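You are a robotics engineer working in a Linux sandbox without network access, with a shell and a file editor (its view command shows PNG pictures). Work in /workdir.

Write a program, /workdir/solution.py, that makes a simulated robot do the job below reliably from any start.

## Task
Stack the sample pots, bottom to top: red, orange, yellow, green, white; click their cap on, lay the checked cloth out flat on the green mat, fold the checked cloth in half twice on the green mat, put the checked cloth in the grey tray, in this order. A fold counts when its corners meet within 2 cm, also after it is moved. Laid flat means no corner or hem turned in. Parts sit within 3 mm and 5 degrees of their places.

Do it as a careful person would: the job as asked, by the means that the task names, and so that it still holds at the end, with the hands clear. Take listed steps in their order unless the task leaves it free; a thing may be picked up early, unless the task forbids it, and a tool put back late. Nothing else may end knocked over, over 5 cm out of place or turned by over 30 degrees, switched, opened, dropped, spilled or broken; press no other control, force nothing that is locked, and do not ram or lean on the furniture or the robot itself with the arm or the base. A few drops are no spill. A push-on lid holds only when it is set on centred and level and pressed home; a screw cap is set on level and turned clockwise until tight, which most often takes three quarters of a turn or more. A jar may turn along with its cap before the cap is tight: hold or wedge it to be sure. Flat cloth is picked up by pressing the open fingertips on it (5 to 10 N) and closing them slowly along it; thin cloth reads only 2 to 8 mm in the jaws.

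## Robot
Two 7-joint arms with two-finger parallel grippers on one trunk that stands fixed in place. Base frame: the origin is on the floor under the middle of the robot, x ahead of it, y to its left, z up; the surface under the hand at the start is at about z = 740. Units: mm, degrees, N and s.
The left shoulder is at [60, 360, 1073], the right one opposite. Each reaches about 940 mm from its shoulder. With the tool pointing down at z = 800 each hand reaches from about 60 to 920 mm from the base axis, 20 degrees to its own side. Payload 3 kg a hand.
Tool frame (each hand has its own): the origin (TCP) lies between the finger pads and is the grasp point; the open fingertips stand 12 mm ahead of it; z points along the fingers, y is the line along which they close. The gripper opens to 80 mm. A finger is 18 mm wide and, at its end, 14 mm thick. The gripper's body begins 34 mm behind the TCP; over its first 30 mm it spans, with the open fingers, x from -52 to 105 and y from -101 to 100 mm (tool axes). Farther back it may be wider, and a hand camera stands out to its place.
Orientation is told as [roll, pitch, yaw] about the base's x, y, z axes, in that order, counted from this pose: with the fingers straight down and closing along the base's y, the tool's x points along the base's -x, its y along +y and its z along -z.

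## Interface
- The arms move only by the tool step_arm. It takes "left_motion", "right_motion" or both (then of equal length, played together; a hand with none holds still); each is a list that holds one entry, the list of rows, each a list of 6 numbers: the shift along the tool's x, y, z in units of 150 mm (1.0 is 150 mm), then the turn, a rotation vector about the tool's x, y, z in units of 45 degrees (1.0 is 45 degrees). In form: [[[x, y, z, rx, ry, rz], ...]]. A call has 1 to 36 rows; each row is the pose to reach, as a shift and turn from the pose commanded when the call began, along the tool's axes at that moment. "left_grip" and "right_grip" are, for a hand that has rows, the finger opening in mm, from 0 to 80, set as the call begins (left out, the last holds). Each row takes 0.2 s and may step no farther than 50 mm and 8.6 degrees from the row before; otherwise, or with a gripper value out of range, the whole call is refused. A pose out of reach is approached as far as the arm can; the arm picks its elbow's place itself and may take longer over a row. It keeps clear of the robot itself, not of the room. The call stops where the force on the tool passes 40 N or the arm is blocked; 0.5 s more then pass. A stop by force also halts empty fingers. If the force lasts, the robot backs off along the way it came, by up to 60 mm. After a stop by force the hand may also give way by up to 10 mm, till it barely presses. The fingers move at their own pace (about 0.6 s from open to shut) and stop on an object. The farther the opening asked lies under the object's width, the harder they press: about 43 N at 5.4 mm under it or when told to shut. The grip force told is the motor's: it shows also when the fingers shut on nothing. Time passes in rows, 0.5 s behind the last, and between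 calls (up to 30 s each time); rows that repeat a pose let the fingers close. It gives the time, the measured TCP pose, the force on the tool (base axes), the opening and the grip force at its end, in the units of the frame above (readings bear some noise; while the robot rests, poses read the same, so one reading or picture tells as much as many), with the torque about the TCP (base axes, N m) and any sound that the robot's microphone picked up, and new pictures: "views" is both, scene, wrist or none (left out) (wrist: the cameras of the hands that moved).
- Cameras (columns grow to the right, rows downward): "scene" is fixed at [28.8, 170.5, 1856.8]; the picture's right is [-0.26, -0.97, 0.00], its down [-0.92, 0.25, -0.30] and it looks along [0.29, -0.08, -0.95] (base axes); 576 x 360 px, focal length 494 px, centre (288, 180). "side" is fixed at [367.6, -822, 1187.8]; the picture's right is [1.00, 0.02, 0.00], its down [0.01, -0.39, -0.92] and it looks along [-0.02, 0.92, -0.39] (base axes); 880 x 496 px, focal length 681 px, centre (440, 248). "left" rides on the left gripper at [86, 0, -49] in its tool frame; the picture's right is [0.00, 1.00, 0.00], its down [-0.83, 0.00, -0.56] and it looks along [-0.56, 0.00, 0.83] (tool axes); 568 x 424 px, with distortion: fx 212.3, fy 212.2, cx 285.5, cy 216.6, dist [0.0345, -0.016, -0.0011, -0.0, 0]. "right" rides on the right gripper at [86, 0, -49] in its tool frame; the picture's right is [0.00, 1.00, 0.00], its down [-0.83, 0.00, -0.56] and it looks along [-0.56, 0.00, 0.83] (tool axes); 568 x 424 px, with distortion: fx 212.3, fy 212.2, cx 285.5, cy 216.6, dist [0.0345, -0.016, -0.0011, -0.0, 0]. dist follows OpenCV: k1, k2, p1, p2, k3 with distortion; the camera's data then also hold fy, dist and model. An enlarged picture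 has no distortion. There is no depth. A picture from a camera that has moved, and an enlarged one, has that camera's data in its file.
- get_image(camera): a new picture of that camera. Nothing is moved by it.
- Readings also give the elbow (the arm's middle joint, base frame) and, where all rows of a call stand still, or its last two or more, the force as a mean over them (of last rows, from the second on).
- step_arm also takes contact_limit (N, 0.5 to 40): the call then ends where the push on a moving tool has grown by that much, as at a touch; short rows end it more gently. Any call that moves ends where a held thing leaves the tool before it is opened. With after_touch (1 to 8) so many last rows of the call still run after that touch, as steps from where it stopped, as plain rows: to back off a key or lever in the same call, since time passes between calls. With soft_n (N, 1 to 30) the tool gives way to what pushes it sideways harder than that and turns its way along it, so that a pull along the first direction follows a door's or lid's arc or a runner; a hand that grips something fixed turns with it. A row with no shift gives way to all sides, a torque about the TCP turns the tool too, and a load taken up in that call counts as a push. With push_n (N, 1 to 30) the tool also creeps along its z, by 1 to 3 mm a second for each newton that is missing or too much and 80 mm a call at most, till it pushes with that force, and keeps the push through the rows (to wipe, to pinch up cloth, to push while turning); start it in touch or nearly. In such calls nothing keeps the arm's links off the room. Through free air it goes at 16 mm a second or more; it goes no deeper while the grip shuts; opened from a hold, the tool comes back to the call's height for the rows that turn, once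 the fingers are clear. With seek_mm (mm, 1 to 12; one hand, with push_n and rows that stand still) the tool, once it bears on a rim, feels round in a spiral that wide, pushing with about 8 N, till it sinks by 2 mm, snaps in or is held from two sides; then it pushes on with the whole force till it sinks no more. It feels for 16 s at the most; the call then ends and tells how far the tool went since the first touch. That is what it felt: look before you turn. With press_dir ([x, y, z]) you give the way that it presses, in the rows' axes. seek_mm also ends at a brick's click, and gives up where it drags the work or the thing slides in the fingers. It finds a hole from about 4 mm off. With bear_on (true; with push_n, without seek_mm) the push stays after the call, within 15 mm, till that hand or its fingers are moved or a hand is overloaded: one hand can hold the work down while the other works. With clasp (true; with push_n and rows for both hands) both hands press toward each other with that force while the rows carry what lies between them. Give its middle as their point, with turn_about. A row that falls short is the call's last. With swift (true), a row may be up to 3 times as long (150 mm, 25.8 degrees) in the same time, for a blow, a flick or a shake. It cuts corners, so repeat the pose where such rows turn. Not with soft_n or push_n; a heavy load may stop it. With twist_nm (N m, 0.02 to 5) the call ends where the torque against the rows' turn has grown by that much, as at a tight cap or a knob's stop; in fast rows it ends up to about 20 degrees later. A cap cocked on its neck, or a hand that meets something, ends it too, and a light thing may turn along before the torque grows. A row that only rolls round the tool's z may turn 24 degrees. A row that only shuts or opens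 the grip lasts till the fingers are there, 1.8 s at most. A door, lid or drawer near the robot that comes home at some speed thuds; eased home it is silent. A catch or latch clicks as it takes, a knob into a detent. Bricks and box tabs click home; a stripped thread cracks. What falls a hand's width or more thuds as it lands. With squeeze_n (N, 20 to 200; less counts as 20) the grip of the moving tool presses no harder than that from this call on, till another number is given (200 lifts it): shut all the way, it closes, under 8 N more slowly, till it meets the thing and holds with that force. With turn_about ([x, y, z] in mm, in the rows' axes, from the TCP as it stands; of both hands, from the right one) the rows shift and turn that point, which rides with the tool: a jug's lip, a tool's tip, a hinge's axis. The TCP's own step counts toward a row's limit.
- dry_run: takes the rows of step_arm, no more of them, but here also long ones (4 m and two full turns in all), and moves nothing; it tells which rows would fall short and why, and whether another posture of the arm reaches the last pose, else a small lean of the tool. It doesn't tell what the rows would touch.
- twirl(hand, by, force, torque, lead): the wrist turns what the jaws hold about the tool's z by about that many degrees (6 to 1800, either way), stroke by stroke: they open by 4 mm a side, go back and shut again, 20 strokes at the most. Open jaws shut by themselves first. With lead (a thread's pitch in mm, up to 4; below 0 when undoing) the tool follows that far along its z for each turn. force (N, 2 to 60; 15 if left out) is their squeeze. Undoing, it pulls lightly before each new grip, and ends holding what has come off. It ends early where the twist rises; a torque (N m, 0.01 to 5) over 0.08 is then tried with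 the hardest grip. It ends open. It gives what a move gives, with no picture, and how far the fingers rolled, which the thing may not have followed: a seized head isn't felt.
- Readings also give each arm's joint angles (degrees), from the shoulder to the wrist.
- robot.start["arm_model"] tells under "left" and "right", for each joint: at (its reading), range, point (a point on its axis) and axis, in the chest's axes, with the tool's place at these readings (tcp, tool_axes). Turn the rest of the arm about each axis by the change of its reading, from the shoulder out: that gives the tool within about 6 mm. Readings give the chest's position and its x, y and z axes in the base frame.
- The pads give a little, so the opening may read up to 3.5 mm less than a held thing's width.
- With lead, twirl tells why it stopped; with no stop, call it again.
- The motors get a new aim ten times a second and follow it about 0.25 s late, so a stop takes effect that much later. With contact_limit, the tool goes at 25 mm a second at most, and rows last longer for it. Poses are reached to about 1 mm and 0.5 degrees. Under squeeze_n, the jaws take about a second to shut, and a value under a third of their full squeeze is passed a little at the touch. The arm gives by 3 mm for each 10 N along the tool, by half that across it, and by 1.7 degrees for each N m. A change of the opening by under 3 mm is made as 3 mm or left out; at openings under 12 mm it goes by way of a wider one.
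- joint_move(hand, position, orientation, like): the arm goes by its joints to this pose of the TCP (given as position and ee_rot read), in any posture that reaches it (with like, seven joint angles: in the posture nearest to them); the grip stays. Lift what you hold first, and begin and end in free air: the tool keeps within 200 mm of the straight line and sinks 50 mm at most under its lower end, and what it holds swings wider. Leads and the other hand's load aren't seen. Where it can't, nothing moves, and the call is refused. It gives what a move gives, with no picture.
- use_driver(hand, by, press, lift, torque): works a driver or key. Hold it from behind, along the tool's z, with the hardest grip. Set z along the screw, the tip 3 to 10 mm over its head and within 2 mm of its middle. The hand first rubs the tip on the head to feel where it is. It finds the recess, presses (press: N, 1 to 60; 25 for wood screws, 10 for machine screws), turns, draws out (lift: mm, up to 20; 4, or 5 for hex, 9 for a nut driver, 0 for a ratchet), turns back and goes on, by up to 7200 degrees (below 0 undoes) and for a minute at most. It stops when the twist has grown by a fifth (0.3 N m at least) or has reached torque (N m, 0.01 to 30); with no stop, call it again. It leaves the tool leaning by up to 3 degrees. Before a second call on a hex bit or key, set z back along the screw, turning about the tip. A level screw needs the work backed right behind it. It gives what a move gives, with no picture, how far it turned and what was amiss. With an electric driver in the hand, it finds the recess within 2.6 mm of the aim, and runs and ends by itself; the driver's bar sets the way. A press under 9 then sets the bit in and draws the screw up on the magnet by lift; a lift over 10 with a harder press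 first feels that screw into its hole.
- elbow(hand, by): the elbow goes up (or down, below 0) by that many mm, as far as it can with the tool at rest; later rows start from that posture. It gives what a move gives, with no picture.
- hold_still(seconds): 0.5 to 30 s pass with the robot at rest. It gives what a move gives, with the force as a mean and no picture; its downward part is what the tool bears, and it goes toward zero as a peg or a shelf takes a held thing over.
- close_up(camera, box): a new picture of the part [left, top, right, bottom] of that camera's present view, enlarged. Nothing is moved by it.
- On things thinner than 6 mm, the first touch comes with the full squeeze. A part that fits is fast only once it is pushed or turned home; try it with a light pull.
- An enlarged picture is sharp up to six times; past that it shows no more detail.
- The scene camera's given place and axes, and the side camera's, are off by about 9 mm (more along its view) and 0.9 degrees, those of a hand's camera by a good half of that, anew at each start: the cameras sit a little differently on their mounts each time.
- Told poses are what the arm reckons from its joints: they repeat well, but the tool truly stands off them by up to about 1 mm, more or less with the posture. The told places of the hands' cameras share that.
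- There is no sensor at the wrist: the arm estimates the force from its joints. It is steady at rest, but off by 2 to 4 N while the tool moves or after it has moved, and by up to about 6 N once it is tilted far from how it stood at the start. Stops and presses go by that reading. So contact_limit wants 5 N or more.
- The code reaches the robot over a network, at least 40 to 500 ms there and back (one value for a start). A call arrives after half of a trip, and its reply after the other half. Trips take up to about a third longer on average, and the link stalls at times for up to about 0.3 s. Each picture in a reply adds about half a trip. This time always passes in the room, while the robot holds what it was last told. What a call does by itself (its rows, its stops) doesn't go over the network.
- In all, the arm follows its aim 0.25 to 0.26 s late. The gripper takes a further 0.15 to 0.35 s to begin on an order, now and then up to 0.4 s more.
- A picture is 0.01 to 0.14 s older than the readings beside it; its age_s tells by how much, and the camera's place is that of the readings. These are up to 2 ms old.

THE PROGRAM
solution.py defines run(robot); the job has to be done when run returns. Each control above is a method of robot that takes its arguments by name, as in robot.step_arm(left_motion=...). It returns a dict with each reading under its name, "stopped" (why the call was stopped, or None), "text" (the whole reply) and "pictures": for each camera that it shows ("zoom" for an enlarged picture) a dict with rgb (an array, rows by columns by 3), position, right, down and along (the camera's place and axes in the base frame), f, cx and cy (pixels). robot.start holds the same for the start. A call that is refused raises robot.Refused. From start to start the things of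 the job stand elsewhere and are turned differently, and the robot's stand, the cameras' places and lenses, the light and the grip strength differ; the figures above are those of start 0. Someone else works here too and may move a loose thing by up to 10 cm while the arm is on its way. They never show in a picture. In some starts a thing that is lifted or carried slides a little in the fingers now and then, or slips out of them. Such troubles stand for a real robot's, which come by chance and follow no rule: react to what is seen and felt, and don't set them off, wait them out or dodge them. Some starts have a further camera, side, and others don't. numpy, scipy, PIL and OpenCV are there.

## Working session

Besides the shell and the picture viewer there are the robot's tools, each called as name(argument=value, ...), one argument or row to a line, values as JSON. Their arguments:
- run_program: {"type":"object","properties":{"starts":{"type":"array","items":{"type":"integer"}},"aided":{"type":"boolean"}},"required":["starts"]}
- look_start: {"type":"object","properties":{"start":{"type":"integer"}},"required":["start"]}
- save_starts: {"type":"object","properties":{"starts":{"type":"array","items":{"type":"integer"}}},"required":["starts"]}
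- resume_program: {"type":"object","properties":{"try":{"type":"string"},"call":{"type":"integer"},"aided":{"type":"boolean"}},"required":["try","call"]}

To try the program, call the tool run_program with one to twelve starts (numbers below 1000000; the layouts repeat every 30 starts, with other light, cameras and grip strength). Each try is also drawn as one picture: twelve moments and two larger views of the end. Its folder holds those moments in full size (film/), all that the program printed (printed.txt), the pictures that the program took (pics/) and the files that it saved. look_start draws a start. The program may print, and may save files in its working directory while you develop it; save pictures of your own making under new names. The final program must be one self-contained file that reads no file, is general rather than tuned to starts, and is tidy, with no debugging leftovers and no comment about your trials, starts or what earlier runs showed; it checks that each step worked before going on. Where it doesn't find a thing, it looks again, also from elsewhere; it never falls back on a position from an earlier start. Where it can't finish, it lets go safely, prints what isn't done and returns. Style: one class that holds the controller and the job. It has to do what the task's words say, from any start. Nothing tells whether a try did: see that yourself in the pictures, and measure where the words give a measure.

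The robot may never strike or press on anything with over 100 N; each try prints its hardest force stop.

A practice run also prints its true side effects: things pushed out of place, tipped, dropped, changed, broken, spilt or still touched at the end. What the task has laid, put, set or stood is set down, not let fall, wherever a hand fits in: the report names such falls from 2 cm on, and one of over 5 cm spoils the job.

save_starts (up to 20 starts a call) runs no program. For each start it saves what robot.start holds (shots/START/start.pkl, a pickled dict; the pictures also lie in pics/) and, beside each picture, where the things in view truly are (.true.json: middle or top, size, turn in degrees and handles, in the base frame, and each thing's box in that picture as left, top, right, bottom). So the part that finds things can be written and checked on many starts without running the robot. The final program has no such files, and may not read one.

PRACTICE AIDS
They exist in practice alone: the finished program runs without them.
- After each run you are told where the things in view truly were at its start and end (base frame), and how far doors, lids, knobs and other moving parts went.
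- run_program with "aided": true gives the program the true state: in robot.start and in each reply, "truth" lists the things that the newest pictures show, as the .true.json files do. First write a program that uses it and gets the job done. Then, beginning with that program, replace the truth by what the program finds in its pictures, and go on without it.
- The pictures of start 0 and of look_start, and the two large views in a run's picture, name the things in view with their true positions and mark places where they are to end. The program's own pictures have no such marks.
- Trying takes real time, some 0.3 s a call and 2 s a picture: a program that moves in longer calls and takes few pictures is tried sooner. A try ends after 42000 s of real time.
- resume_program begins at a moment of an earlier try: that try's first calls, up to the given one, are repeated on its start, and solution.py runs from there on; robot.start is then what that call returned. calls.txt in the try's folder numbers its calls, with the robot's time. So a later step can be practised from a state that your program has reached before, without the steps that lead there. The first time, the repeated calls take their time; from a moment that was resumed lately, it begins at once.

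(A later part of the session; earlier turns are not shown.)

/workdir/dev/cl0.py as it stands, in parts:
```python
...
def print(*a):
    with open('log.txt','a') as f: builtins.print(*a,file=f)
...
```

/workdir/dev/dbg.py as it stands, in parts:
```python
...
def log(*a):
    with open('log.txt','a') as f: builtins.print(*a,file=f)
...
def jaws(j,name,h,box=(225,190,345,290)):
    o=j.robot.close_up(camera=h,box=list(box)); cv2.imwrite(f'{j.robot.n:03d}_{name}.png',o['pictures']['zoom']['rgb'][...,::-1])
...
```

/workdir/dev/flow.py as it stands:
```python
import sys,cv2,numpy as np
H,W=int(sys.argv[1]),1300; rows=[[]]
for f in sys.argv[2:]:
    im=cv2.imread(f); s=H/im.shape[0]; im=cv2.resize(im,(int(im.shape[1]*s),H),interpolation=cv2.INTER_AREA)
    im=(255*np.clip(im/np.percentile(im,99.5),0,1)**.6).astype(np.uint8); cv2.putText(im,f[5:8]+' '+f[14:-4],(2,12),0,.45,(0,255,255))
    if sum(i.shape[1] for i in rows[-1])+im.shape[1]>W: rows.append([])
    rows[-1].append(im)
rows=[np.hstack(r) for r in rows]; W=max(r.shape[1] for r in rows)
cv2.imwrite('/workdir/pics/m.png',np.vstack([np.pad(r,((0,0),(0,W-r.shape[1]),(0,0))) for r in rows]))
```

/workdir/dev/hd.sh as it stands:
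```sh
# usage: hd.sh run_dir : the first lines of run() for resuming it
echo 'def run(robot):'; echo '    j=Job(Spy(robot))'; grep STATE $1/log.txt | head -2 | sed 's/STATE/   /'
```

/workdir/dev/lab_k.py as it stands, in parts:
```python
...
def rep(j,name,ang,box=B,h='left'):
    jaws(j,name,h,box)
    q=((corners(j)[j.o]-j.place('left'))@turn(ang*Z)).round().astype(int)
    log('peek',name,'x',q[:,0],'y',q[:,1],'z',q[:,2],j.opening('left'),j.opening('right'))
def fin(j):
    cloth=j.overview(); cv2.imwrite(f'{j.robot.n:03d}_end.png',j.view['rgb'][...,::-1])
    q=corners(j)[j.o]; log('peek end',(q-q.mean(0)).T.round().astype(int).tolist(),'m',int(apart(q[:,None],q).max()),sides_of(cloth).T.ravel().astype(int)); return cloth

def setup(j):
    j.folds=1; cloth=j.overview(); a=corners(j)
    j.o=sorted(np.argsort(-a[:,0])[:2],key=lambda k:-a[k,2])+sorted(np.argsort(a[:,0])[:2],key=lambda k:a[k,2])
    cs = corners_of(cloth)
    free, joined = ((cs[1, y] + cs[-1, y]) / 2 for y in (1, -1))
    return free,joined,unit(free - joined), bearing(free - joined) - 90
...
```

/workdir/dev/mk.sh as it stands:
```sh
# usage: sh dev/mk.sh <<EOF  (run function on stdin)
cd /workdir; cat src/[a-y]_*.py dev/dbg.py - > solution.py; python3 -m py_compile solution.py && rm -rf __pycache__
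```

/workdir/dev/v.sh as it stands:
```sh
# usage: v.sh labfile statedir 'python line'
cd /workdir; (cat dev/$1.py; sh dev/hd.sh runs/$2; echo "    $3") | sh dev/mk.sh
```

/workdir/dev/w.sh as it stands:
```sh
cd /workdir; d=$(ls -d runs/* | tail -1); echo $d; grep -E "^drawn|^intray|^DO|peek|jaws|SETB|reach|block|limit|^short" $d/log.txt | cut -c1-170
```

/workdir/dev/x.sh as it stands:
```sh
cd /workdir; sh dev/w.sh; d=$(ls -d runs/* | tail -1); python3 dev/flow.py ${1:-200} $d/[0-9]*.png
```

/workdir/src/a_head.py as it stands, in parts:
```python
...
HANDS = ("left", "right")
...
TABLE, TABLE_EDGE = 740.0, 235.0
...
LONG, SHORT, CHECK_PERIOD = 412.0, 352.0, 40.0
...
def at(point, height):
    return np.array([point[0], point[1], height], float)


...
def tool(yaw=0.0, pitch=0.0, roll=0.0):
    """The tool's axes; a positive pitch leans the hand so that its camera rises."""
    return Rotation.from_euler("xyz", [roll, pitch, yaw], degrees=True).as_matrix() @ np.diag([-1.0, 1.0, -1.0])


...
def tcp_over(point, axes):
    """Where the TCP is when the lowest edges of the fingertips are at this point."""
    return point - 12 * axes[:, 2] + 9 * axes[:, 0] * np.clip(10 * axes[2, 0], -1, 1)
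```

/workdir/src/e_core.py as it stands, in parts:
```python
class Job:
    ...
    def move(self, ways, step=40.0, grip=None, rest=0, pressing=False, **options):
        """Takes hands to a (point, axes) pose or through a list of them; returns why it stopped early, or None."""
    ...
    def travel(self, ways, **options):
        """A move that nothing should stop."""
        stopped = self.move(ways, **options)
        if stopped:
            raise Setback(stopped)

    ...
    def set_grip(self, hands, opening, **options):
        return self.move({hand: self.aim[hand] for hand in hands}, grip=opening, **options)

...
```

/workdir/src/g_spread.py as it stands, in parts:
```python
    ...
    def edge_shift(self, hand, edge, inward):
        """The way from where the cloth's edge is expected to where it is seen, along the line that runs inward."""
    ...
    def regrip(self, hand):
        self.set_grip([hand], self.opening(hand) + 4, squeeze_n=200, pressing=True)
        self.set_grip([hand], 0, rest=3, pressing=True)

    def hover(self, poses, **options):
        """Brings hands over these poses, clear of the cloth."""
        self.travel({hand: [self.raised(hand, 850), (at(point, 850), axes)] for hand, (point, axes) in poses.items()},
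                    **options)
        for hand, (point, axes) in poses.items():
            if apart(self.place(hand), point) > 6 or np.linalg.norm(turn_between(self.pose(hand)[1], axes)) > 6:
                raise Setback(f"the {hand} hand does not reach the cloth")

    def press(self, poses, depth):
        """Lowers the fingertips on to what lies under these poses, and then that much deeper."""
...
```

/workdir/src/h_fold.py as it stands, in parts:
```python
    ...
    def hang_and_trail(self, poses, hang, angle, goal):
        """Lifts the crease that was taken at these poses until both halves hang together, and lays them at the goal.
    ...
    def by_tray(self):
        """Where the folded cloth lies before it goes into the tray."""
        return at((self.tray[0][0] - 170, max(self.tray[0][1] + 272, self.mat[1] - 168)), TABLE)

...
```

View /workdir/pics/m.png

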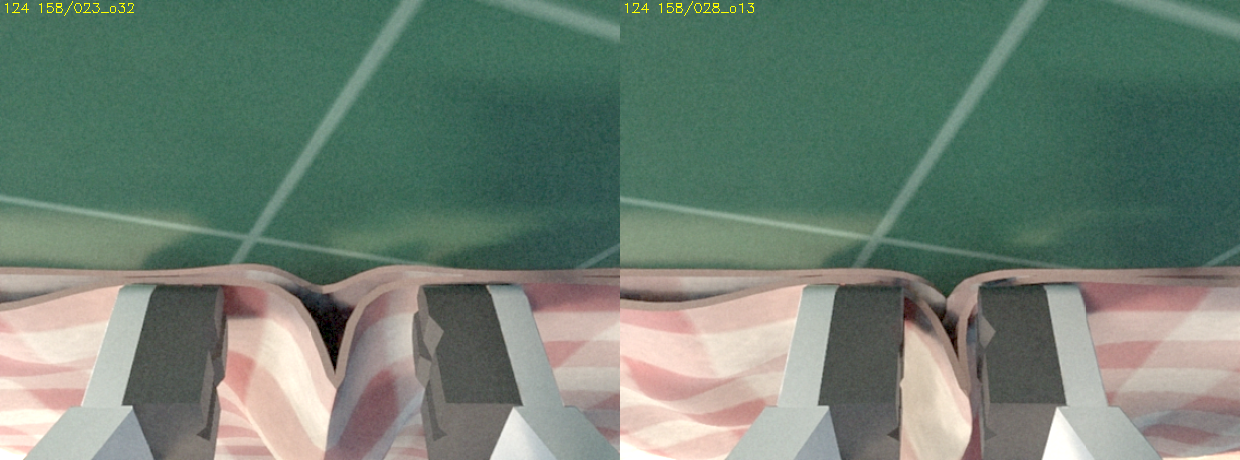

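```bash
cd /workdir; cat >> dev/lab_k.py <<'E'
def wide(j,WL=50,li=3,lp=-12,depth=3):
    free,joined,across,angle=setup(j)
    A=tool(angle-90,lp)
    j.hover({'left':(tcp_over(free,A),A)},grip=WL,squeeze_n=200)
    free=free+j.edge_shift('left',free,-across)
    poses = {'left': (tcp_over(free - li * across, A), A)}
    P=j.press(poses,depth); W=(0,200,568,380); rep(j,'press',angle,W)
    for k,l in enumerate(np.linspace(WL,13,9)[1:]):
        j.move(P,left_grip=l,pressing=True)
        if k in (1,3,7): rep(j,f'o{l:.0f}',angle,W)
E
sh dev/v.sh lab_k 081_start158 'wide(j)'
```

```text
(no output)
```

resume_program(
  try="081_start158",
  call=160,
  aided=true,
)

```text
start 158: the program ran to its end; ended at 340 s after 20 calls; force stops 0; side effects: checked cloth is still touched; picture: runs/125_start158/film.png
truly, at the start (base frame, mm): red sample pot middle [397.0, 17.0, 760.0], turned -23.0 degrees; orange sample pot middle [322.0, -185.0, 760.0], turned -80.0 degrees; yellow sample pot middle [404.0, -174.0, 760.0], turned 61.0 degrees; green sample pot middle [391.0, -77.0, 760.0], turned -114.0 degrees; white sample pot middle [302.0, 39.0, 760.0], turned -103.0 degrees; black pot cap middle [299.0, -55.0, 748.0], turned -153.0 degrees; checked cloth middle [486.0, 278.0, 764.0], its own corners [[459.0, 250.0, 741.0], [525.0, 181.0, 741.0], [432.0, 258.0, 772.0], [423.0, 429.0, 741.0]], 17% lying open; green mat top [498.0, 345.0, 740.0], turned -90.0 degrees; grey tray top [573.0, -95.0, 744.0], turned -90.0 degrees; grey tray middle [573.0, -95.0, 755.0], turned -90.0 degrees
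truly, at the end (base frame, mm): red sample pot middle [398.0, 15.0, 760.0], turned -24.0 degrees; orange sample pot middle [322.0, -185.0, 760.0], turned -80.0 degrees; yellow sample pot middle [404.0, -174.0, 760.0], turned 61.0 degrees; green sample pot middle [391.0, -77.0, 760.0], turned -114.0 degrees; white sample pot middle [302.0, 33.0, 760.0], turned -100.0 degrees; black pot cap middle [299.0, -55.0, 748.0], turned -153.0 degrees; checked cloth middle [492.0, 254.0, 742.0], its own corners [[307.0, 296.0, 744.0], [601.0, 405.0, 741.0], [602.0, 403.0, 752.0], [312.0, 294.0, 751.0]], 48% lying open; green mat top [498.0, 345.0, 740.0], turned -90.0 degrees; grey tray top [573.0, -95.0, 744.0], turned -90.0 degrees; grey tray middle [573.0, -95.0, 755.0], turned -90.0 degrees
```

```bash
cd /workdir; sh dev/x.sh 200
```

```text
runs/125_start158
peek press x [ 175  175 -177 -172] y [-2  1  2 -1] z [ -4 -15 -11  -5] 50.3 40.1
peek o41 x [ 169  169 -172 -167] y [3 5 6 3] z [ -4 -15 -11  -5] 38.9 40.1
peek o32 x [ 164  165 -167 -163] y [6 8 9 5] z [ -4 -16 -12  -6] 29.6 40.1
peek o13 x [ 155  156 -158 -153] y [15 17 17 13] z [ -4 -15 -12  -5] 11.2 40.1
```

View /workdir/pics/m.png

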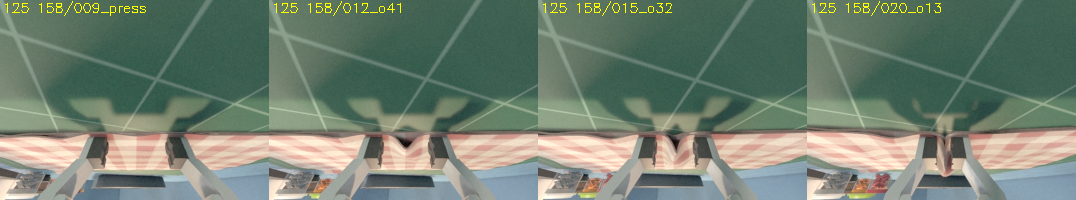

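```bash
cd /workdir; python3 - <<'E'
import cv2,glob,numpy as np
ims=[cv2.imread(f) for f in sorted(glob.glob('runs/125_start158/0*.png'))]
print([i.shape for i in ims])
h,w=ims[0].shape[:2]
out=np.vstack([cv2.resize(i[int(h*.58):int(h*.92),int(w*.1):int(w*.9)],(1200,285),interpolation=cv2.INTER_CUBIC) for i in ims[1:]])
cv2.imwrite('pics/m.png',out)
E
```

```text
[(421, 568, 3), (421, 568, 3), (421, 568, 3), (421, 568, 3)]
```

View /workdir/pics/m.png

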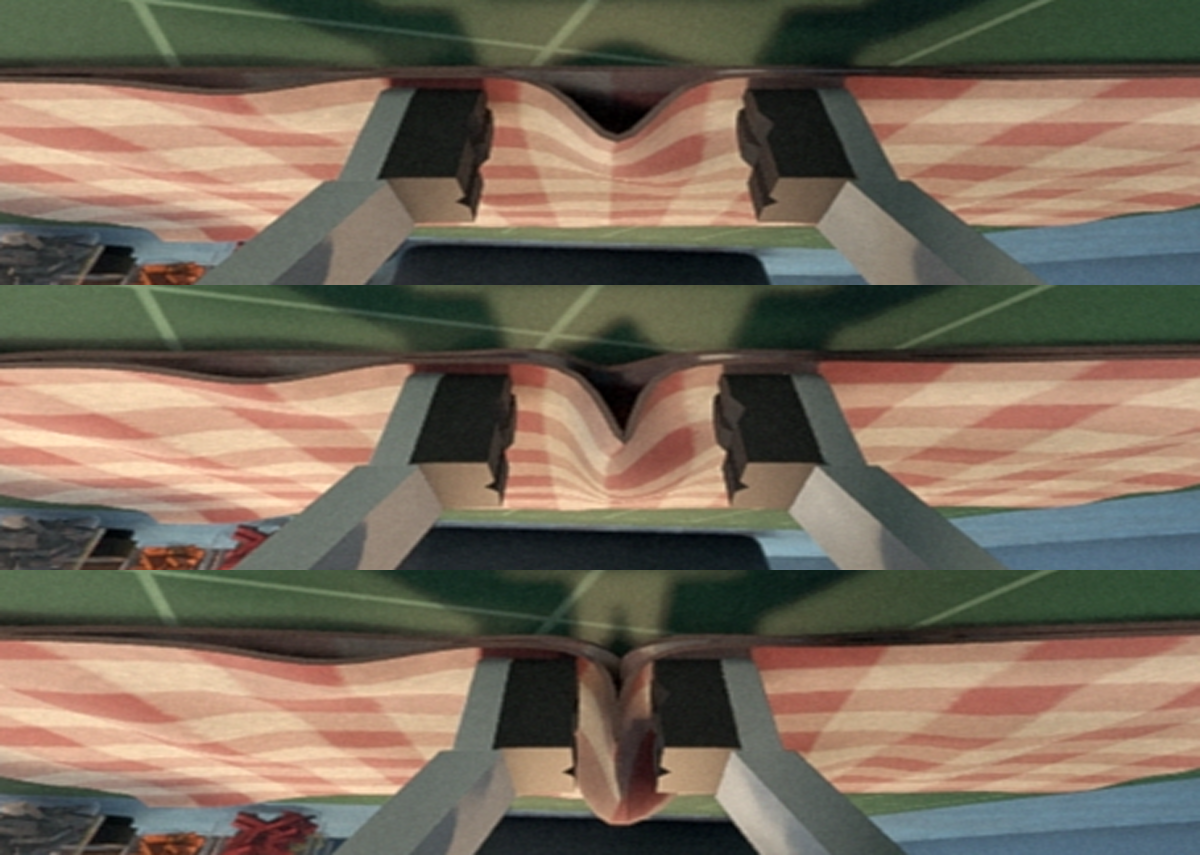

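```bash
cd /workdir; ls runs/123_start158 | tr '\n' ' '; echo; for d in runs/12[23]_start158; do echo $d; grep -E "peek|jaws" $d/log.txt | cut -c1-130; done; for d in runs/0[89]*_start158 runs/1[01]*_start158; do echo $d $(grep -E "^jaws|peek end" $d/log.txt | cut -c1-100 | tail -2); done
```

```text
002_see_cloth.pkl 003_see_cloth.pkl 009_press.png 014_o30.png 019_o14.png 025_r.png 026_shut.png 036_see_cloth.pkl 037_end.png 037_see_cloth.pkl calls.txt film film.png log.txt pics printed.txt solution.py 
runs/122_start158
peek press x [ 175  176 -176 -171] y [12 15 16 14] z [ -4 -16 -12  -6] 76.3 52.2
peek seed x [ 164  164 -165 -160] y [11 15 17 14] z [ -4 -16 -13  -6] 55.4 31.6
peek o30 x [ 158  159 -171 -166] y [11 14  3  0] z [ -8 -19 -16  -9] 29.8 11.6
peek shut x [ 146  147 -171 -163] y [18 21  3  2] z [ -8 -19 -16  -8] 10.7 3.4
jaws 10.7 3.4
peek end [[46, -37, -40, 30], [76, -90, -44, 58], [-6, 2, 2, 3]] m 186 [214 306 259 252]
runs/123_start158
peek press x [ 175  176 -177 -171] y [12 15 17 14] z [ -5 -16 -12  -6] 46.2 52.2
peek o30 x [ 164  166 -168 -163] y [13 15 16 12] z [ -4 -16 -12  -6] 28.4 32.5
peek o14 x [ 157  168 -171 -156] y [9 3 7 9] z [ -6 -16 -12  -6] 13.9 11.6
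peek shut x [ 159  170 -173 -158] y [ 0 -5  2  4] z [-10 -20 -16 -10] 2.4 3.2
jaws 2.4 3.2
peek end [[30, -26, -37, 34], [38, -38, -53, 52], [-4, 3, -3, 5]] m 126 [204 294 301 178]
runs/081_start158 jaws 2.6 2.4 jaws 10.4 5.8
runs/087_start158
runs/088_start158
runs/090_start158
runs/091_start158
runs/092_start158 jaws 3.7 3.9
runs/093_start158
runs/094_start158 jaws 4.2 3.6
runs/097_start158
runs/098_start158
runs/099_start158 jaws 4.6 4.8 peek end [[ 8. 2. -14. 4.]
runs/100_start158
runs/101_start158
runs/102_start158
runs/106_start158 jaws 7.1 12.8 peek end [[0, -4, -5, 8], [-5, -8, 5, 8], [-6, 0, -3, 10]] m 20
runs/108_start158 jaws 3.7 4.1 peek end [[10, 12, -24, 4], [13, 9, -16, -6], [-6, 4, -6, 9]] m 44
runs/109_start158
```

```bash
cd /workdir; python3 dev/flow.py 230 $(ls runs/12[23]_start158/0*.png | grep -v -e _r.png -e press)
```

```text
(no output)
```

View /workdir/pics/m.png

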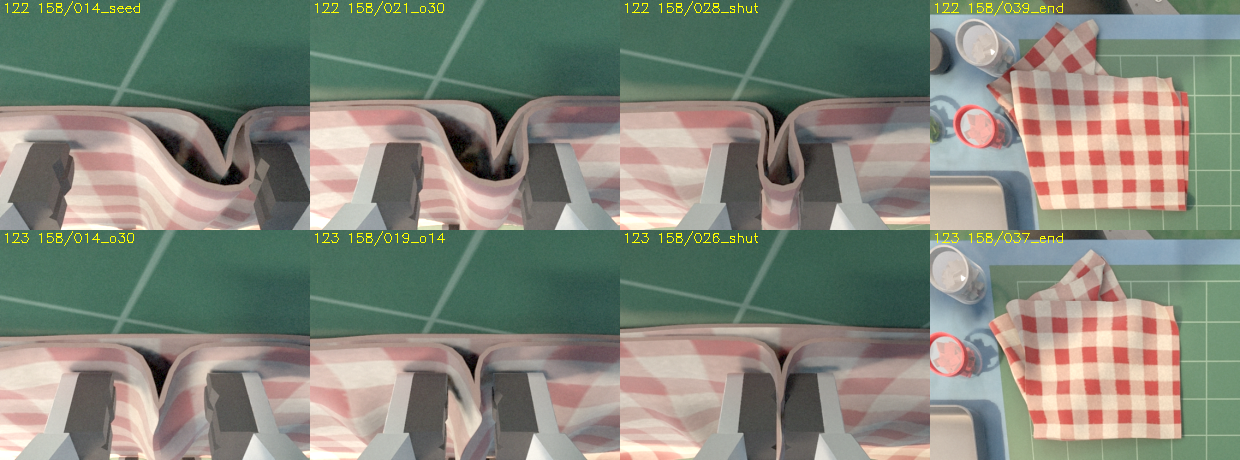

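```bash
cd /workdir; cat >> dev/lab_k.py <<'E'
def two(j,strokes=((50,16),(48,13)),li=6,lp=-12,up=8,finish=True):
    free,joined,across,angle=setup(j)
    A=tool(angle-90,lp)
    j.hover({'left':(tcp_over(free,A),A)},grip=50,squeeze_n=200)
    free=free+j.edge_shift('left',free,-across)
    grips = {"left": (free - li * across, A), "right": (joined + 11 * across, tool(angle + 90, -7))}
    poses = {hand: (tcp_over(*grip), grip[1]) for hand, grip in grips.items()}
    j.hover(poses,grip=strokes[0][0],squeeze_n=200); P=j.press(poses,3)
    for n,(W,E) in enumerate(strokes):
        if n:
            j.move({k:(p+up*Z,a) for k,(p,a) in poses.items()}); j.set_grip(HANDS,W); rep(j,'open',angle); jaws(j,'r','right',B); j.move(P,step=2,pressing=True)
        for k,l in enumerate(np.linspace(W,E,8)[1:]):
            j.move(P,grip=l,pressing=True)
            if k in (3,6): rep(j,f'o{l:.0f}',angle)
    j.move(P,grip=0,pressing=True,rest=2); j.move({k:(p+6*Z,a) for k,(p,a) in poses.items()})
    for h in HANDS: j.regrip(h)
    rep(j,'shut',angle); jaws(j,'r','right',B)
    if finish: j.hang_and_trail(poses,SHORT/2-38,angle,at((480,max(j.by_tray[1],150)+30),TABLE)); return fin(j)
E
sh dev/v.sh lab_k 081_start158 'two(j)'
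```

```text
(no output)
```

resume_program(
  try="081_start158",
  call=160,
  aided=true,
)

```text
start 158: the program ran to its end; ended at 410 s after 53 calls; force stops 0; side effects: none; picture: runs/126_start158/film.png
truly, at the start (base frame, mm): red sample pot middle [397.0, 17.0, 760.0], turned -23.0 degrees; orange sample pot middle [322.0, -185.0, 760.0], turned -80.0 degrees; yellow sample pot middle [404.0, -174.0, 760.0], turned 61.0 degrees; green sample pot middle [391.0, -77.0, 760.0], turned -114.0 degrees; white sample pot middle [302.0, 39.0, 760.0], turned -103.0 degrees; black pot cap middle [299.0, -55.0, 748.0], turned -153.0 degrees; checked cloth middle [486.0, 278.0, 764.0], its own corners [[459.0, 250.0, 741.0], [525.0, 181.0, 741.0], [432.0, 258.0, 772.0], [423.0, 429.0, 741.0]], 17% lying open; green mat top [498.0, 345.0, 740.0], turned -90.0 degrees; grey tray top [573.0, -95.0, 744.0], turned -90.0 degrees; grey tray middle [573.0, -95.0, 755.0], turned -90.0 degrees
truly, at the end (base frame, mm): red sample pot middle [398.0, 15.0, 760.0], turned -24.0 degrees; orange sample pot middle [322.0, -185.0, 760.0], turned -80.0 degrees; yellow sample pot middle [404.0, -174.0, 760.0], turned 61.0 degrees; green sample pot middle [391.0, -77.0, 760.0], turned -114.0 degrees; white sample pot middle [302.0, 33.0, 760.0], turned -100.0 degrees; black pot cap middle [299.0, -55.0, 748.0], turned -153.0 degrees; checked cloth middle [419.0, 205.0, 744.0], its own corners [[327.0, 296.0, 750.0], [329.0, 294.0, 748.0], [343.0, 305.0, 741.0], [347.0, 304.0, 756.0]], 28% lying open; green mat top [498.0, 345.0, 740.0], turned -90.0 degrees; grey tray top [573.0, -95.0, 744.0], turned -90.0 degrees; grey tray middle [573.0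, -95.0, 755.0], turned -90.0 degrees
```

```bash
cd /workdir; sh dev/x.sh 230
```

```text
runs/126_start158
peek o31 x [ 164  164 -166 -161] y [2 5 5 2] z [ -3 -15 -12  -5] 30.8 30.4
peek o16 x [ 157  157 -158 -153] y [1 4 6 2] z [ -3 -15 -12  -5] 16.2 16.3
peek open x [ 165  166 -164 -159] y [-1  2  6  2] z [ -9 -21 -18 -11] 48.5 47.6
peek o28 x [ 155  158 -154 -150] y [0 1 7 3] z [ -6 -16 -12  -4] 26.2 28.4
peek o13 x [ 148  150 -147 -142] y [0 1 7 3] z [ -5 -16 -13  -6] 13.3 13.3
peek shut x [ 145  149 -148 -143] y [1 2 5 1] z [ -9 -19 -16  -9] 2.7 3.9
jaws 2.7 3.9
peek end [[6, -8, -10, 10], [5, -6, -4, 4], [-8, -1, 1, 7]] m 21 [213 216 193 187]
```

View /workdir/pics/m.png

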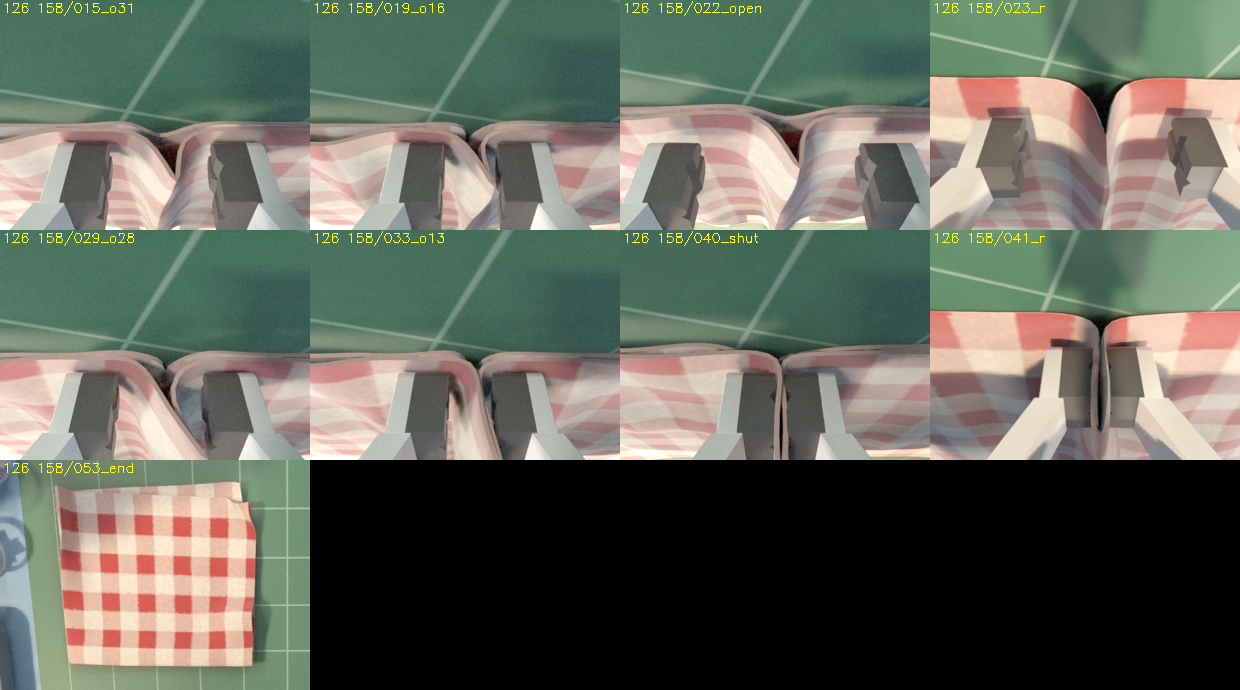

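```bash
cd /workdir; sed -i "s/; rep(j,'open',angle); jaws(j,'r','right',B);/; rep(j,'open',angle);/" dev/lab_k.py; sh dev/v.sh lab_k 081_start158 'two(j,((50,16),(70,13)),li=8)'
```

```text
(no output)
```

resume_program(
  try="081_start158",
  call=160,
  aided=true,
)

```text
start 158: the program ran to its end; ended at 405 s after 51 calls; force stops 0; side effects: none; picture: runs/127_start158/film.png
truly, at the start (base frame, mm): red sample pot middle [397.0, 17.0, 760.0], turned -23.0 degrees; orange sample pot middle [322.0, -185.0, 760.0], turned -80.0 degrees; yellow sample pot middle [404.0, -174.0, 760.0], turned 61.0 degrees; green sample pot middle [391.0, -77.0, 760.0], turned -114.0 degrees; white sample pot middle [302.0, 39.0, 760.0], turned -103.0 degrees; black pot cap middle [299.0, -55.0, 748.0], turned -153.0 degrees; checked cloth middle [486.0, 278.0, 764.0], its own corners [[459.0, 250.0, 741.0], [525.0, 181.0, 741.0], [432.0, 258.0, 772.0], [423.0, 429.0, 741.0]], 17% lying open; green mat top [498.0, 345.0, 740.0], turned -90.0 degrees; grey tray top [573.0, -95.0, 744.0], turned -90.0 degrees; grey tray middle [573.0, -95.0, 755.0], turned -90.0 degrees
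truly, at the end (base frame, mm): red sample pot middle [398.0, 15.0, 760.0], turned -24.0 degrees; orange sample pot middle [322.0, -185.0, 760.0], turned -80.0 degrees; yellow sample pot middle [404.0, -174.0, 760.0], turned 61.0 degrees; green sample pot middle [391.0, -77.0, 760.0], turned -114.0 degrees; white sample pot middle [302.0, 33.0, 760.0], turned -100.0 degrees; black pot cap middle [299.0, -55.0, 748.0], turned -153.0 degrees; checked cloth middle [432.0, 207.0, 744.0], its own corners [[333.0, 295.0, 745.0], [345.0, 298.0, 747.0], [353.0, 303.0, 741.0], [352.0, 300.0, 757.0]], 27% lying open; green mat top [498.0, 345.0, 740.0], turned -90.0 degrees; grey tray top [573.0, -95.0, 744.0], turned -90.0 degrees; grey tray middle [573.0, -95.0, 755.0], turned -90.0 degrees
```

```bash
cd /workdir; sh dev/w.sh; sh dev/v.sh lab_k 081_start158 'two(j,((50,14),(50,14),(50,13)),li=8)'
```

```text
runs/127_start158
peek o31 x [ 164  164 -166 -161] y [4 7 9 6] z [ -4 -16 -12  -6] 30.8 30.4
peek o16 x [ 157  157 -158 -153] y [5 7 9 5] z [ -4 -16 -12  -6] 15.6 16.2
peek open x [ 161  161 -165 -161] y [3 7 9 5] z [ -9 -21 -18 -11] 70.4 69.5
peek o37 x [ 145  146 -150 -144] y [ 6  8 10  5] z [ -5 -16 -13  -6] 37.2 36.0
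peek o13 x [ 131  132 -137 -132] y [6 8 9 6] z [ -5 -16 -13  -6] 12.6 12.8
peek shut x [ 129  128 -140 -129] y [5 8 3 3] z [ -8 -19 -16  -8] 4.4 3.2
jaws 4.4 3.2
peek end [[7, -1, -13, 6], [4, -1, -4, 1], [-6, 0, -2, 10]] m 21 [212 217 192 184]
```

resume_program(
  try="081_start158",
  call=160,
  aided=true,
)

```text
start 158: the program ran to its end; ended at 428 s after 64 calls; force stops 0; side effects: none; picture: runs/128_start158/film.png
truly, at the start (base frame, mm): red sample pot middle [397.0, 17.0, 760.0], turned -23.0 degrees; orange sample pot middle [322.0, -185.0, 760.0], turned -80.0 degrees; yellow sample pot middle [404.0, -174.0, 760.0], turned 61.0 degrees; green sample pot middle [391.0, -77.0, 760.0], turned -114.0 degrees; white sample pot middle [302.0, 39.0, 760.0], turned -103.0 degrees; black pot cap middle [299.0, -55.0, 748.0], turned -153.0 degrees; checked cloth middle [486.0, 278.0, 764.0], its own corners [[459.0, 250.0, 741.0], [525.0, 181.0, 741.0], [432.0, 258.0, 772.0], [423.0, 429.0, 741.0]], 17% lying open; green mat top [498.0, 345.0, 740.0], turned -90.0 degrees; grey tray top [573.0, -95.0, 744.0], turned -90.0 degrees; grey tray middle [573.0, -95.0, 755.0], turned -90.0 degrees
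truly, at the end (base frame, mm): red sample pot middle [398.0, 15.0, 760.0], turned -24.0 degrees; orange sample pot middle [322.0, -185.0, 760.0], turned -80.0 degrees; yellow sample pot middle [404.0, -174.0, 760.0], turned 61.0 degrees; green sample pot middle [391.0, -77.0, 760.0], turned -114.0 degrees; white sample pot middle [302.0, 33.0, 760.0], turned -100.0 degrees; black pot cap middle [299.0, -55.0, 748.0], turned -153.0 degrees; checked cloth middle [435.0, 208.0, 744.0], its own corners [[353.0, 307.0, 750.0], [349.0, 302.0, 749.0], [358.0, 308.0, 741.0], [370.0, 307.0, 756.0]], 25% lying open; green mat top [498.0, 345.0, 740.0], turned -90.0 degrees; grey tray top [573.0, -95.0, 744.0], turned -90.0 degrees; grey tray middle [573.0, -95.0, 755.0], turned -90.0 degrees
```

```bash
cd /workdir; sh dev/w.sh; python3 dev/flow.py 185 runs/12[78]_start158/0*.png
```

```text
runs/128_start158
peek o29 x [ 164  165 -165 -160] y [1 4 9 5] z [ -3 -15 -12  -5] 29.6 29.1
peek o14 x [ 157  157 -156 -151] y [ 1  4 10  6] z [ -4 -15 -12  -5] 13.8 14.3
peek open x [ 161  162 -161 -157] y [-1  2 10  6] z [ -8 -20 -17 -10] 49.8 50.3
peek o29 x [ 150  151 -150 -145] y [ 1  3 10  7] z [ -4 -15 -12  -5] 28.9 28.9
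peek o14 x [ 142  143 -142 -137] y [ 3  5 10  6] z [ -4 -15 -12  -5] 13.8 14.3
peek open x [ 145  146 -145 -140] y [ 2  5 11  7] z [ -9 -20 -17 -10] 50.0 50.2
peek o29 x [ 136  138 -136 -131] y [ 3  6 11  7] z [ -4 -15 -12  -5] 28.9 28.7
peek o13 x [ 125  127 -127 -121] y [ 4  7 11  7] z [ -5 -15 -13  -5] 11.2 11.2
peek shut x [ 132  136 -127 -111] y [ 1  1 12 10] z [ -9 -19 -17  -9] 3.7 3.9
jaws 3.7 3.9
peek end [[0, -8, -4, 12], [2, -4, 1, 1], [-8, 0, 1, 7]] m 21 [216 214 189 181]
```

View /workdir/pics/m.png

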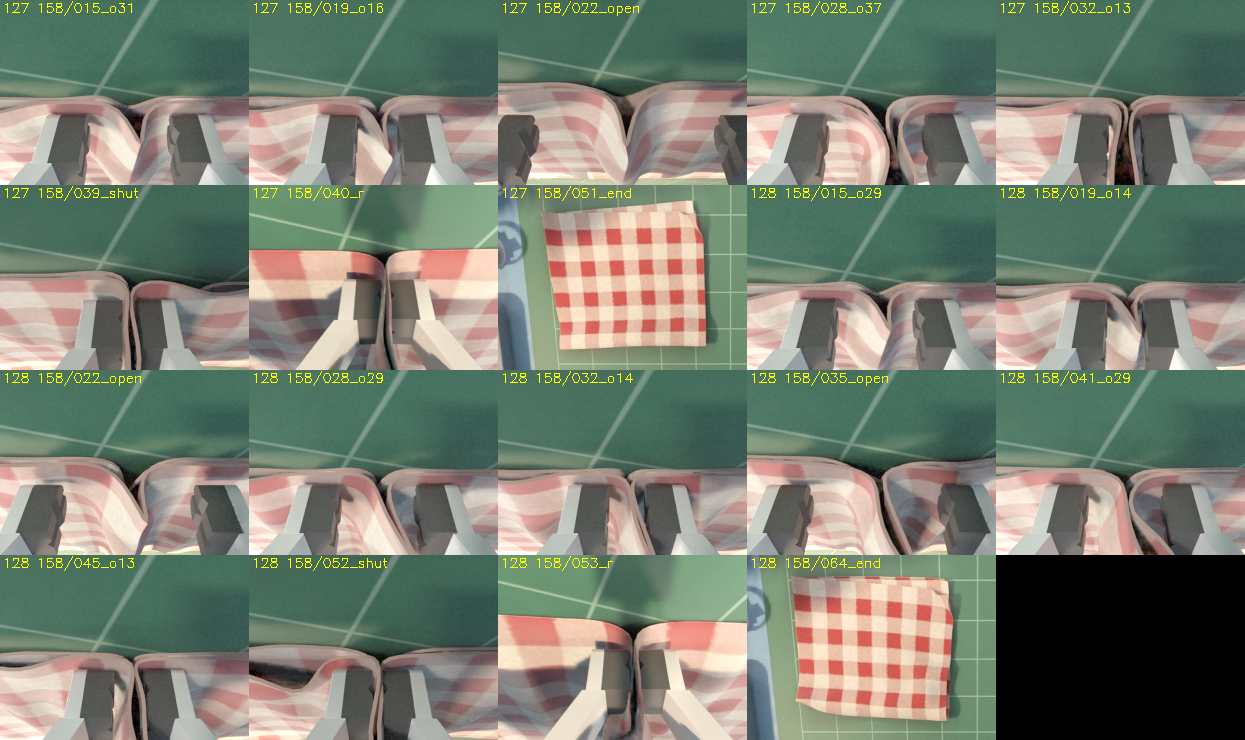

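```bash
cd /workdir; python3 - <<'E'
s=open('dev/lab_k.py').read()
a=s.index("def two")
t=s[a:]
t=t.replace("finish=True):","finish=True,mode=0):").replace("if k in (3,6)","if k==6").replace("""    j.move(P,grip=0,pressing=True,rest=2); j.move({k:(p+6*Z,a) for k,(p,a) in poses.items()})
    for h in HANDS: j.regrip(h)
""","""    if mode==0: j.move({k:(p+7*Z,a) for k,(p,a) in poses.items()},step=2); rep(j,'eased',angle); j.set_grip(HANDS,0,rest=3)
    else: j.move(P,grip=0,pressing=True,rest=2); rep(j,'closed',angle); j.move({k:(p+7*Z,a) for k,(p,a) in poses.items()},step=2)
    log('jaws g',j.state['left_gripper_force'],j.state['right_gripper_force'])
""")
open('dev/lab_k.py','w').write(s[:a]+t)
E
sh dev/v.sh lab_k 081_start158 'two(j,((50,16),(66,13)),li=8)'
```

```text
(no output)
```

resume_program(
  try="081_start158",
  call=160,
  aided=true,
)

```text
start 158: the program ran to its end; ended at 405 s after 46 calls; force stops 0; side effects: none; picture: runs/129_start158/film.png
truly, at the start (base frame, mm): red sample pot middle [397.0, 17.0, 760.0], turned -23.0 degrees; orange sample pot middle [322.0, -185.0, 760.0], turned -80.0 degrees; yellow sample pot middle [404.0, -174.0, 760.0], turned 61.0 degrees; green sample pot middle [391.0, -77.0, 760.0], turned -114.0 degrees; white sample pot middle [302.0, 39.0, 760.0], turned -103.0 degrees; black pot cap middle [299.0, -55.0, 748.0], turned -153.0 degrees; checked cloth middle [486.0, 278.0, 764.0], its own corners [[459.0, 250.0, 741.0], [525.0, 181.0, 741.0], [432.0, 258.0, 772.0], [423.0, 429.0, 741.0]], 17% lying open; green mat top [498.0, 345.0, 740.0], turned -90.0 degrees; grey tray top [573.0, -95.0, 744.0], turned -90.0 degrees; grey tray middle [573.0, -95.0, 755.0], turned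 -90.0 degrees
truly, at the end (base frame, mm): red sample pot middle [398.0, 15.0, 760.0], turned -24.0 degrees; orange sample pot middle [322.0, -185.0, 760.0], turned -80.0 degrees; yellow sample pot middle [404.0, -174.0, 760.0], turned 61.0 degrees; green sample pot middle [391.0, -77.0, 760.0], turned -114.0 degrees; white sample pot middle [302.0, 33.0, 760.0], turned -100.0 degrees; black pot cap middle [299.0, -55.0, 748.0], turned -153.0 degrees; checked cloth middle [429.0, 207.0, 744.0], its own corners [[338.0, 303.0, 749.0], [338.0, 294.0, 747.0], [355.0, 303.0, 741.0], [357.0, 308.0, 755.0]], 26% lying open; green mat top [498.0, 345.0, 740.0], turned -90.0 degrees; grey tray top [573.0, -95.0, 744.0], turned -90.0 degrees; grey tray middle [573.0, -95.0, 755.0], turned -90.0 degrees
```

```bash
cd /workdir; sh dev/w.sh; sh dev/v.sh lab_k 081_start158 'two(j,((50,16),(66,13)),li=8,mode=1)'
```

```text
runs/129_start158
peek o16 x [ 157  157 -158 -153] y [5 7 9 5] z [ -4 -16 -12  -6] 15.6 16.2
peek open x [ 160  161 -165 -161] y [4 7 9 6] z [ -9 -21 -18 -11] 66.3 66.0
peek o13 x [ 133  139 -140 -134] y [6 5 9 5] z [ -6 -16 -13  -6] 11.2 12.4
peek eased x [ 135  140 -141 -134] y [ 5  5 11  7] z [ -9 -19 -16  -9] 12.1 12.6
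jaws g 9.7 37.3
peek shut x [ 132  139 -141 -127] y [4 2 9 9] z [ -9 -19 -16  -8] 4.8 3.6
jaws 4.8 3.6
peek end [[8, -9, -9, 10], [1, -8, 1, 6], [-7, -1, 1, 7]] m 23 [210 221 190 186]
```

resume_program(
  try="081_start158",
  call=160,
  aided=true,
)

```text
start 158: the program ran to its end; ended at 399 s after 46 calls; force stops 0; side effects: none; picture: runs/130_start158/film.png
truly, at the start (base frame, mm): red sample pot middle [397.0, 17.0, 760.0], turned -23.0 degrees; orange sample pot middle [322.0, -185.0, 760.0], turned -80.0 degrees; yellow sample pot middle [404.0, -174.0, 760.0], turned 61.0 degrees; green sample pot middle [391.0, -77.0, 760.0], turned -114.0 degrees; white sample pot middle [302.0, 39.0, 760.0], turned -103.0 degrees; black pot cap middle [299.0, -55.0, 748.0], turned -153.0 degrees; checked cloth middle [486.0, 278.0, 764.0], its own corners [[459.0, 250.0, 741.0], [525.0, 181.0, 741.0], [432.0, 258.0, 772.0], [423.0, 429.0, 741.0]], 17% lying open; green mat top [498.0, 345.0, 740.0], turned -90.0 degrees; grey tray top [573.0, -95.0, 744.0], turned -90.0 degrees; grey tray middle [573.0, -95.0, 755.0], turned -90.0 degrees
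truly, at the end (base frame, mm): red sample pot middle [398.0, 15.0, 760.0], turned -24.0 degrees; orange sample pot middle [322.0, -185.0, 760.0], turned -80.0 degrees; yellow sample pot middle [404.0, -174.0, 760.0], turned 61.0 degrees; green sample pot middle [391.0, -77.0, 760.0], turned -114.0 degrees; white sample pot middle [302.0, 33.0, 760.0], turned -100.0 degrees; black pot cap middle [299.0, -55.0, 748.0], turned -153.0 degrees; checked cloth middle [431.0, 206.0, 744.0], its own corners [[338.0, 297.0, 751.0], [338.0, 291.0, 748.0], [341.0, 294.0, 741.0], [357.0, 300.0, 756.0]], 26% lying open; green mat top [498.0, 345.0, 740.0], turned -90.0 degrees; grey tray top [573.0, -95.0, 744.0], turned -90.0 degrees; grey tray middle [573.0, -95.0, 755.0], turned -90.0 degrees
```

```bash
cd /workdir; sh dev/w.sh
```

```text
runs/130_start158
peek o16 x [ 157  157 -159 -154] y [4 5 7 3] z [ -4 -16 -13  -6] 16.3 16.3
peek open x [ 164  165 -167 -162] y [1 3 7 3] z [ -9 -21 -18 -11] 65.8 65.8
peek o13 x [ 142  144 -141 -135] y [0 1 6 3] z [ -5 -16 -13  -5] 11.6 12.8
peek closed x [ 141  144 -140 -121] y [-3 -2  5  6] z [ -5 -16 -14  -6] 4.1 3.2
jaws g 36.7 36.6
peek shut x [ 144  146 -140 -121] y [-6 -5  4  5] z [ -8 -20 -18 -10] 4.1 3.2
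jaws 4.1 3.2
peek end [[-2, -6, -6, 14], [-2, -4, 2, 4], [-8, -1, 2, 7]] m 21 [208 218 182 185]
```

```bash
cd /workdir; python3 - <<'E'
s=open('dev/lab_k.py').read()
a=s.index("def two")
t=s[a:]
t=t.replace("mode=0):","mode=0,G=0):\n    j.carry=lambda w,**k:(j.travel(w,**k),rep(j,'carry',angle))").replace("j.set_grip(HANDS,0,rest=3)","j.set_grip(HANDS,G,rest=3)").replace("j.move(P,grip=0,pressing=True,rest=2)","j.move(P,grip=G,pressing=True,rest=2)")
open('dev/lab_k.py','w').write(s[:a]+t)
E
sh dev/v.sh lab_k 081_start158 'two(j,((50,16),(66,13)),li=8,mode=1,G=7)'
```

```text
(no output)
```

resume_program(
  try="081_start158",
  call=160,
  aided=true,
)

```text
start 158: the program crashed; ended at 378 s after 38 calls; force stops 0; side effects: checked cloth is still touched; picture: runs/131_start158/film.png
truly, at the start (base frame, mm): red sample pot middle [397.0, 17.0, 760.0], turned -23.0 degrees; orange sample pot middle [322.0, -185.0, 760.0], turned -80.0 degrees; yellow sample pot middle [404.0, -174.0, 760.0], turned 61.0 degrees; green sample pot middle [391.0, -77.0, 760.0], turned -114.0 degrees; white sample pot middle [302.0, 39.0, 760.0], turned -103.0 degrees; black pot cap middle [299.0, -55.0, 748.0], turned -153.0 degrees; checked cloth middle [486.0, 278.0, 764.0], its own corners [[459.0, 250.0, 741.0], [525.0, 181.0, 741.0], [432.0, 258.0, 772.0], [423.0, 429.0, 741.0]], 17% lying open; green mat top [498.0, 345.0, 740.0], turned -90.0 degrees; grey tray top [573.0, -95.0, 744.0], turned -90.0 degrees; grey tray middle [573.0, -95.0, 755.0], turned -90.0 degrees
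truly, at the end (base frame, mm): red sample pot middle [398.0, 15.0, 760.0], turned -24.0 degrees; orange sample pot middle [322.0, -185.0, 760.0], turned -80.0 degrees; yellow sample pot middle [404.0, -174.0, 760.0], turned 61.0 degrees; green sample pot middle [391.0, -77.0, 760.0], turned -114.0 degrees; white sample pot middle [302.0, 33.0, 760.0], turned -100.0 degrees; black pot cap middle [299.0, -55.0, 748.0], turned -153.0 degrees; checked cloth middle [322.0, 207.0, 846.0], its own corners [[313.0, 302.0, 762.0], [312.0, 287.0, 748.0], [323.0, 304.0, 766.0], [302.0, 307.0, 783.0]], 6% lying open; green mat top [498.0, 345.0, 740.0], turned -90.0 degrees; grey tray top [573.0, -95.0, 744.0], turned -90.0 degrees; grey tray middle [573.0, -95.0, 755.0], turned -90.0 degrees
Traceback (most recent call last):
  File "solution.py", line 1541, in run
    two(j,((50,16),(66,13)),li=8,mode=1,G=7)
    ~~~^^^^^^^^^^^^^^^^^^^^^^^^^^^^^^^^^^^^^
  File "solution.py", line 1536, in two
    if finish: j.hang_and_trail(poses,SHORT/2-38,angle,at((480,max(j.by_tray[1],150)+30),TABLE)); return fin(j)
               ~~~~~~~~~~~~~~~~^^^^^^^^^^^^^^^^^^^^^^^^^^^^^^^^^^^^^^^^^^^^^^^^^^^^^^^^^^^^^^^^^
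  File "solution.py", line 1425, in w
    r=f(self,*a,**k)
  File "solution.py", line 1213, in hang_and_trail
    self.carry(through((400, hang + 30, 25), (beyond, hang + 20, 45), (beyond, hang - 55, 45)), step=25, rest=2)
    ~~~~~~~~~~^^^^^^^^^^^^^^^^^^^^^^^^^^^^^^^^^^^^^^^^^^^^^^^^^^^^^^^^^^^^^^^^^^^^^^^^^^^^^^^^^^^^^^^^^^^^^^^^^^
  File "solution.py", line 1518, in <lambda>
    j.carry=lambda w,**k:(j.travel(w,**k),rep(j,'carry',angle))
                          ~~~~~~~~^^^^^^^
  File "solution.py", line 596, in travel
    raise Setback(stopped)
<run_path>.Setback: stopped in row 10 (left hand): the held thing left the tool; the commanded pose is now the measured one
```

```bash
cd /workdir; sh dev/x.sh 230
```

```text
runs/131_start158
peek o16 x [ 158  159 -159 -154] y [6 8 8 5] z [ -4 -15 -12  -5] 15.6 15.6
peek open x [ 164  165 -164 -159] y [2 5 8 4] z [-10 -21 -18 -11] 66.0 65.6
peek o13 x [ 137  141 -139 -132] y [6 6 8 4] z [ -6 -16 -12  -6] 12.4 13.4
peek closed x [ 135  139 -138 -131] y [4 3 6 4] z [ -6 -16 -12  -4] 8.3 6.0
jaws g 12.8 0.2
peek shut x [ 133  140 -137 -131] y [6 3 6 3] z [-10 -20 -16 -10] 8.2 6.1
jaws 8.2 6.1
peek carry x [22  4  2 -6] y [ 7 -2  4  8] z [-150 -161 -160 -142] 8.2 6.1
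SETBACK stopped in row 10 (left hand): the held thing left the tool; the commanded pose is now the measured one
```

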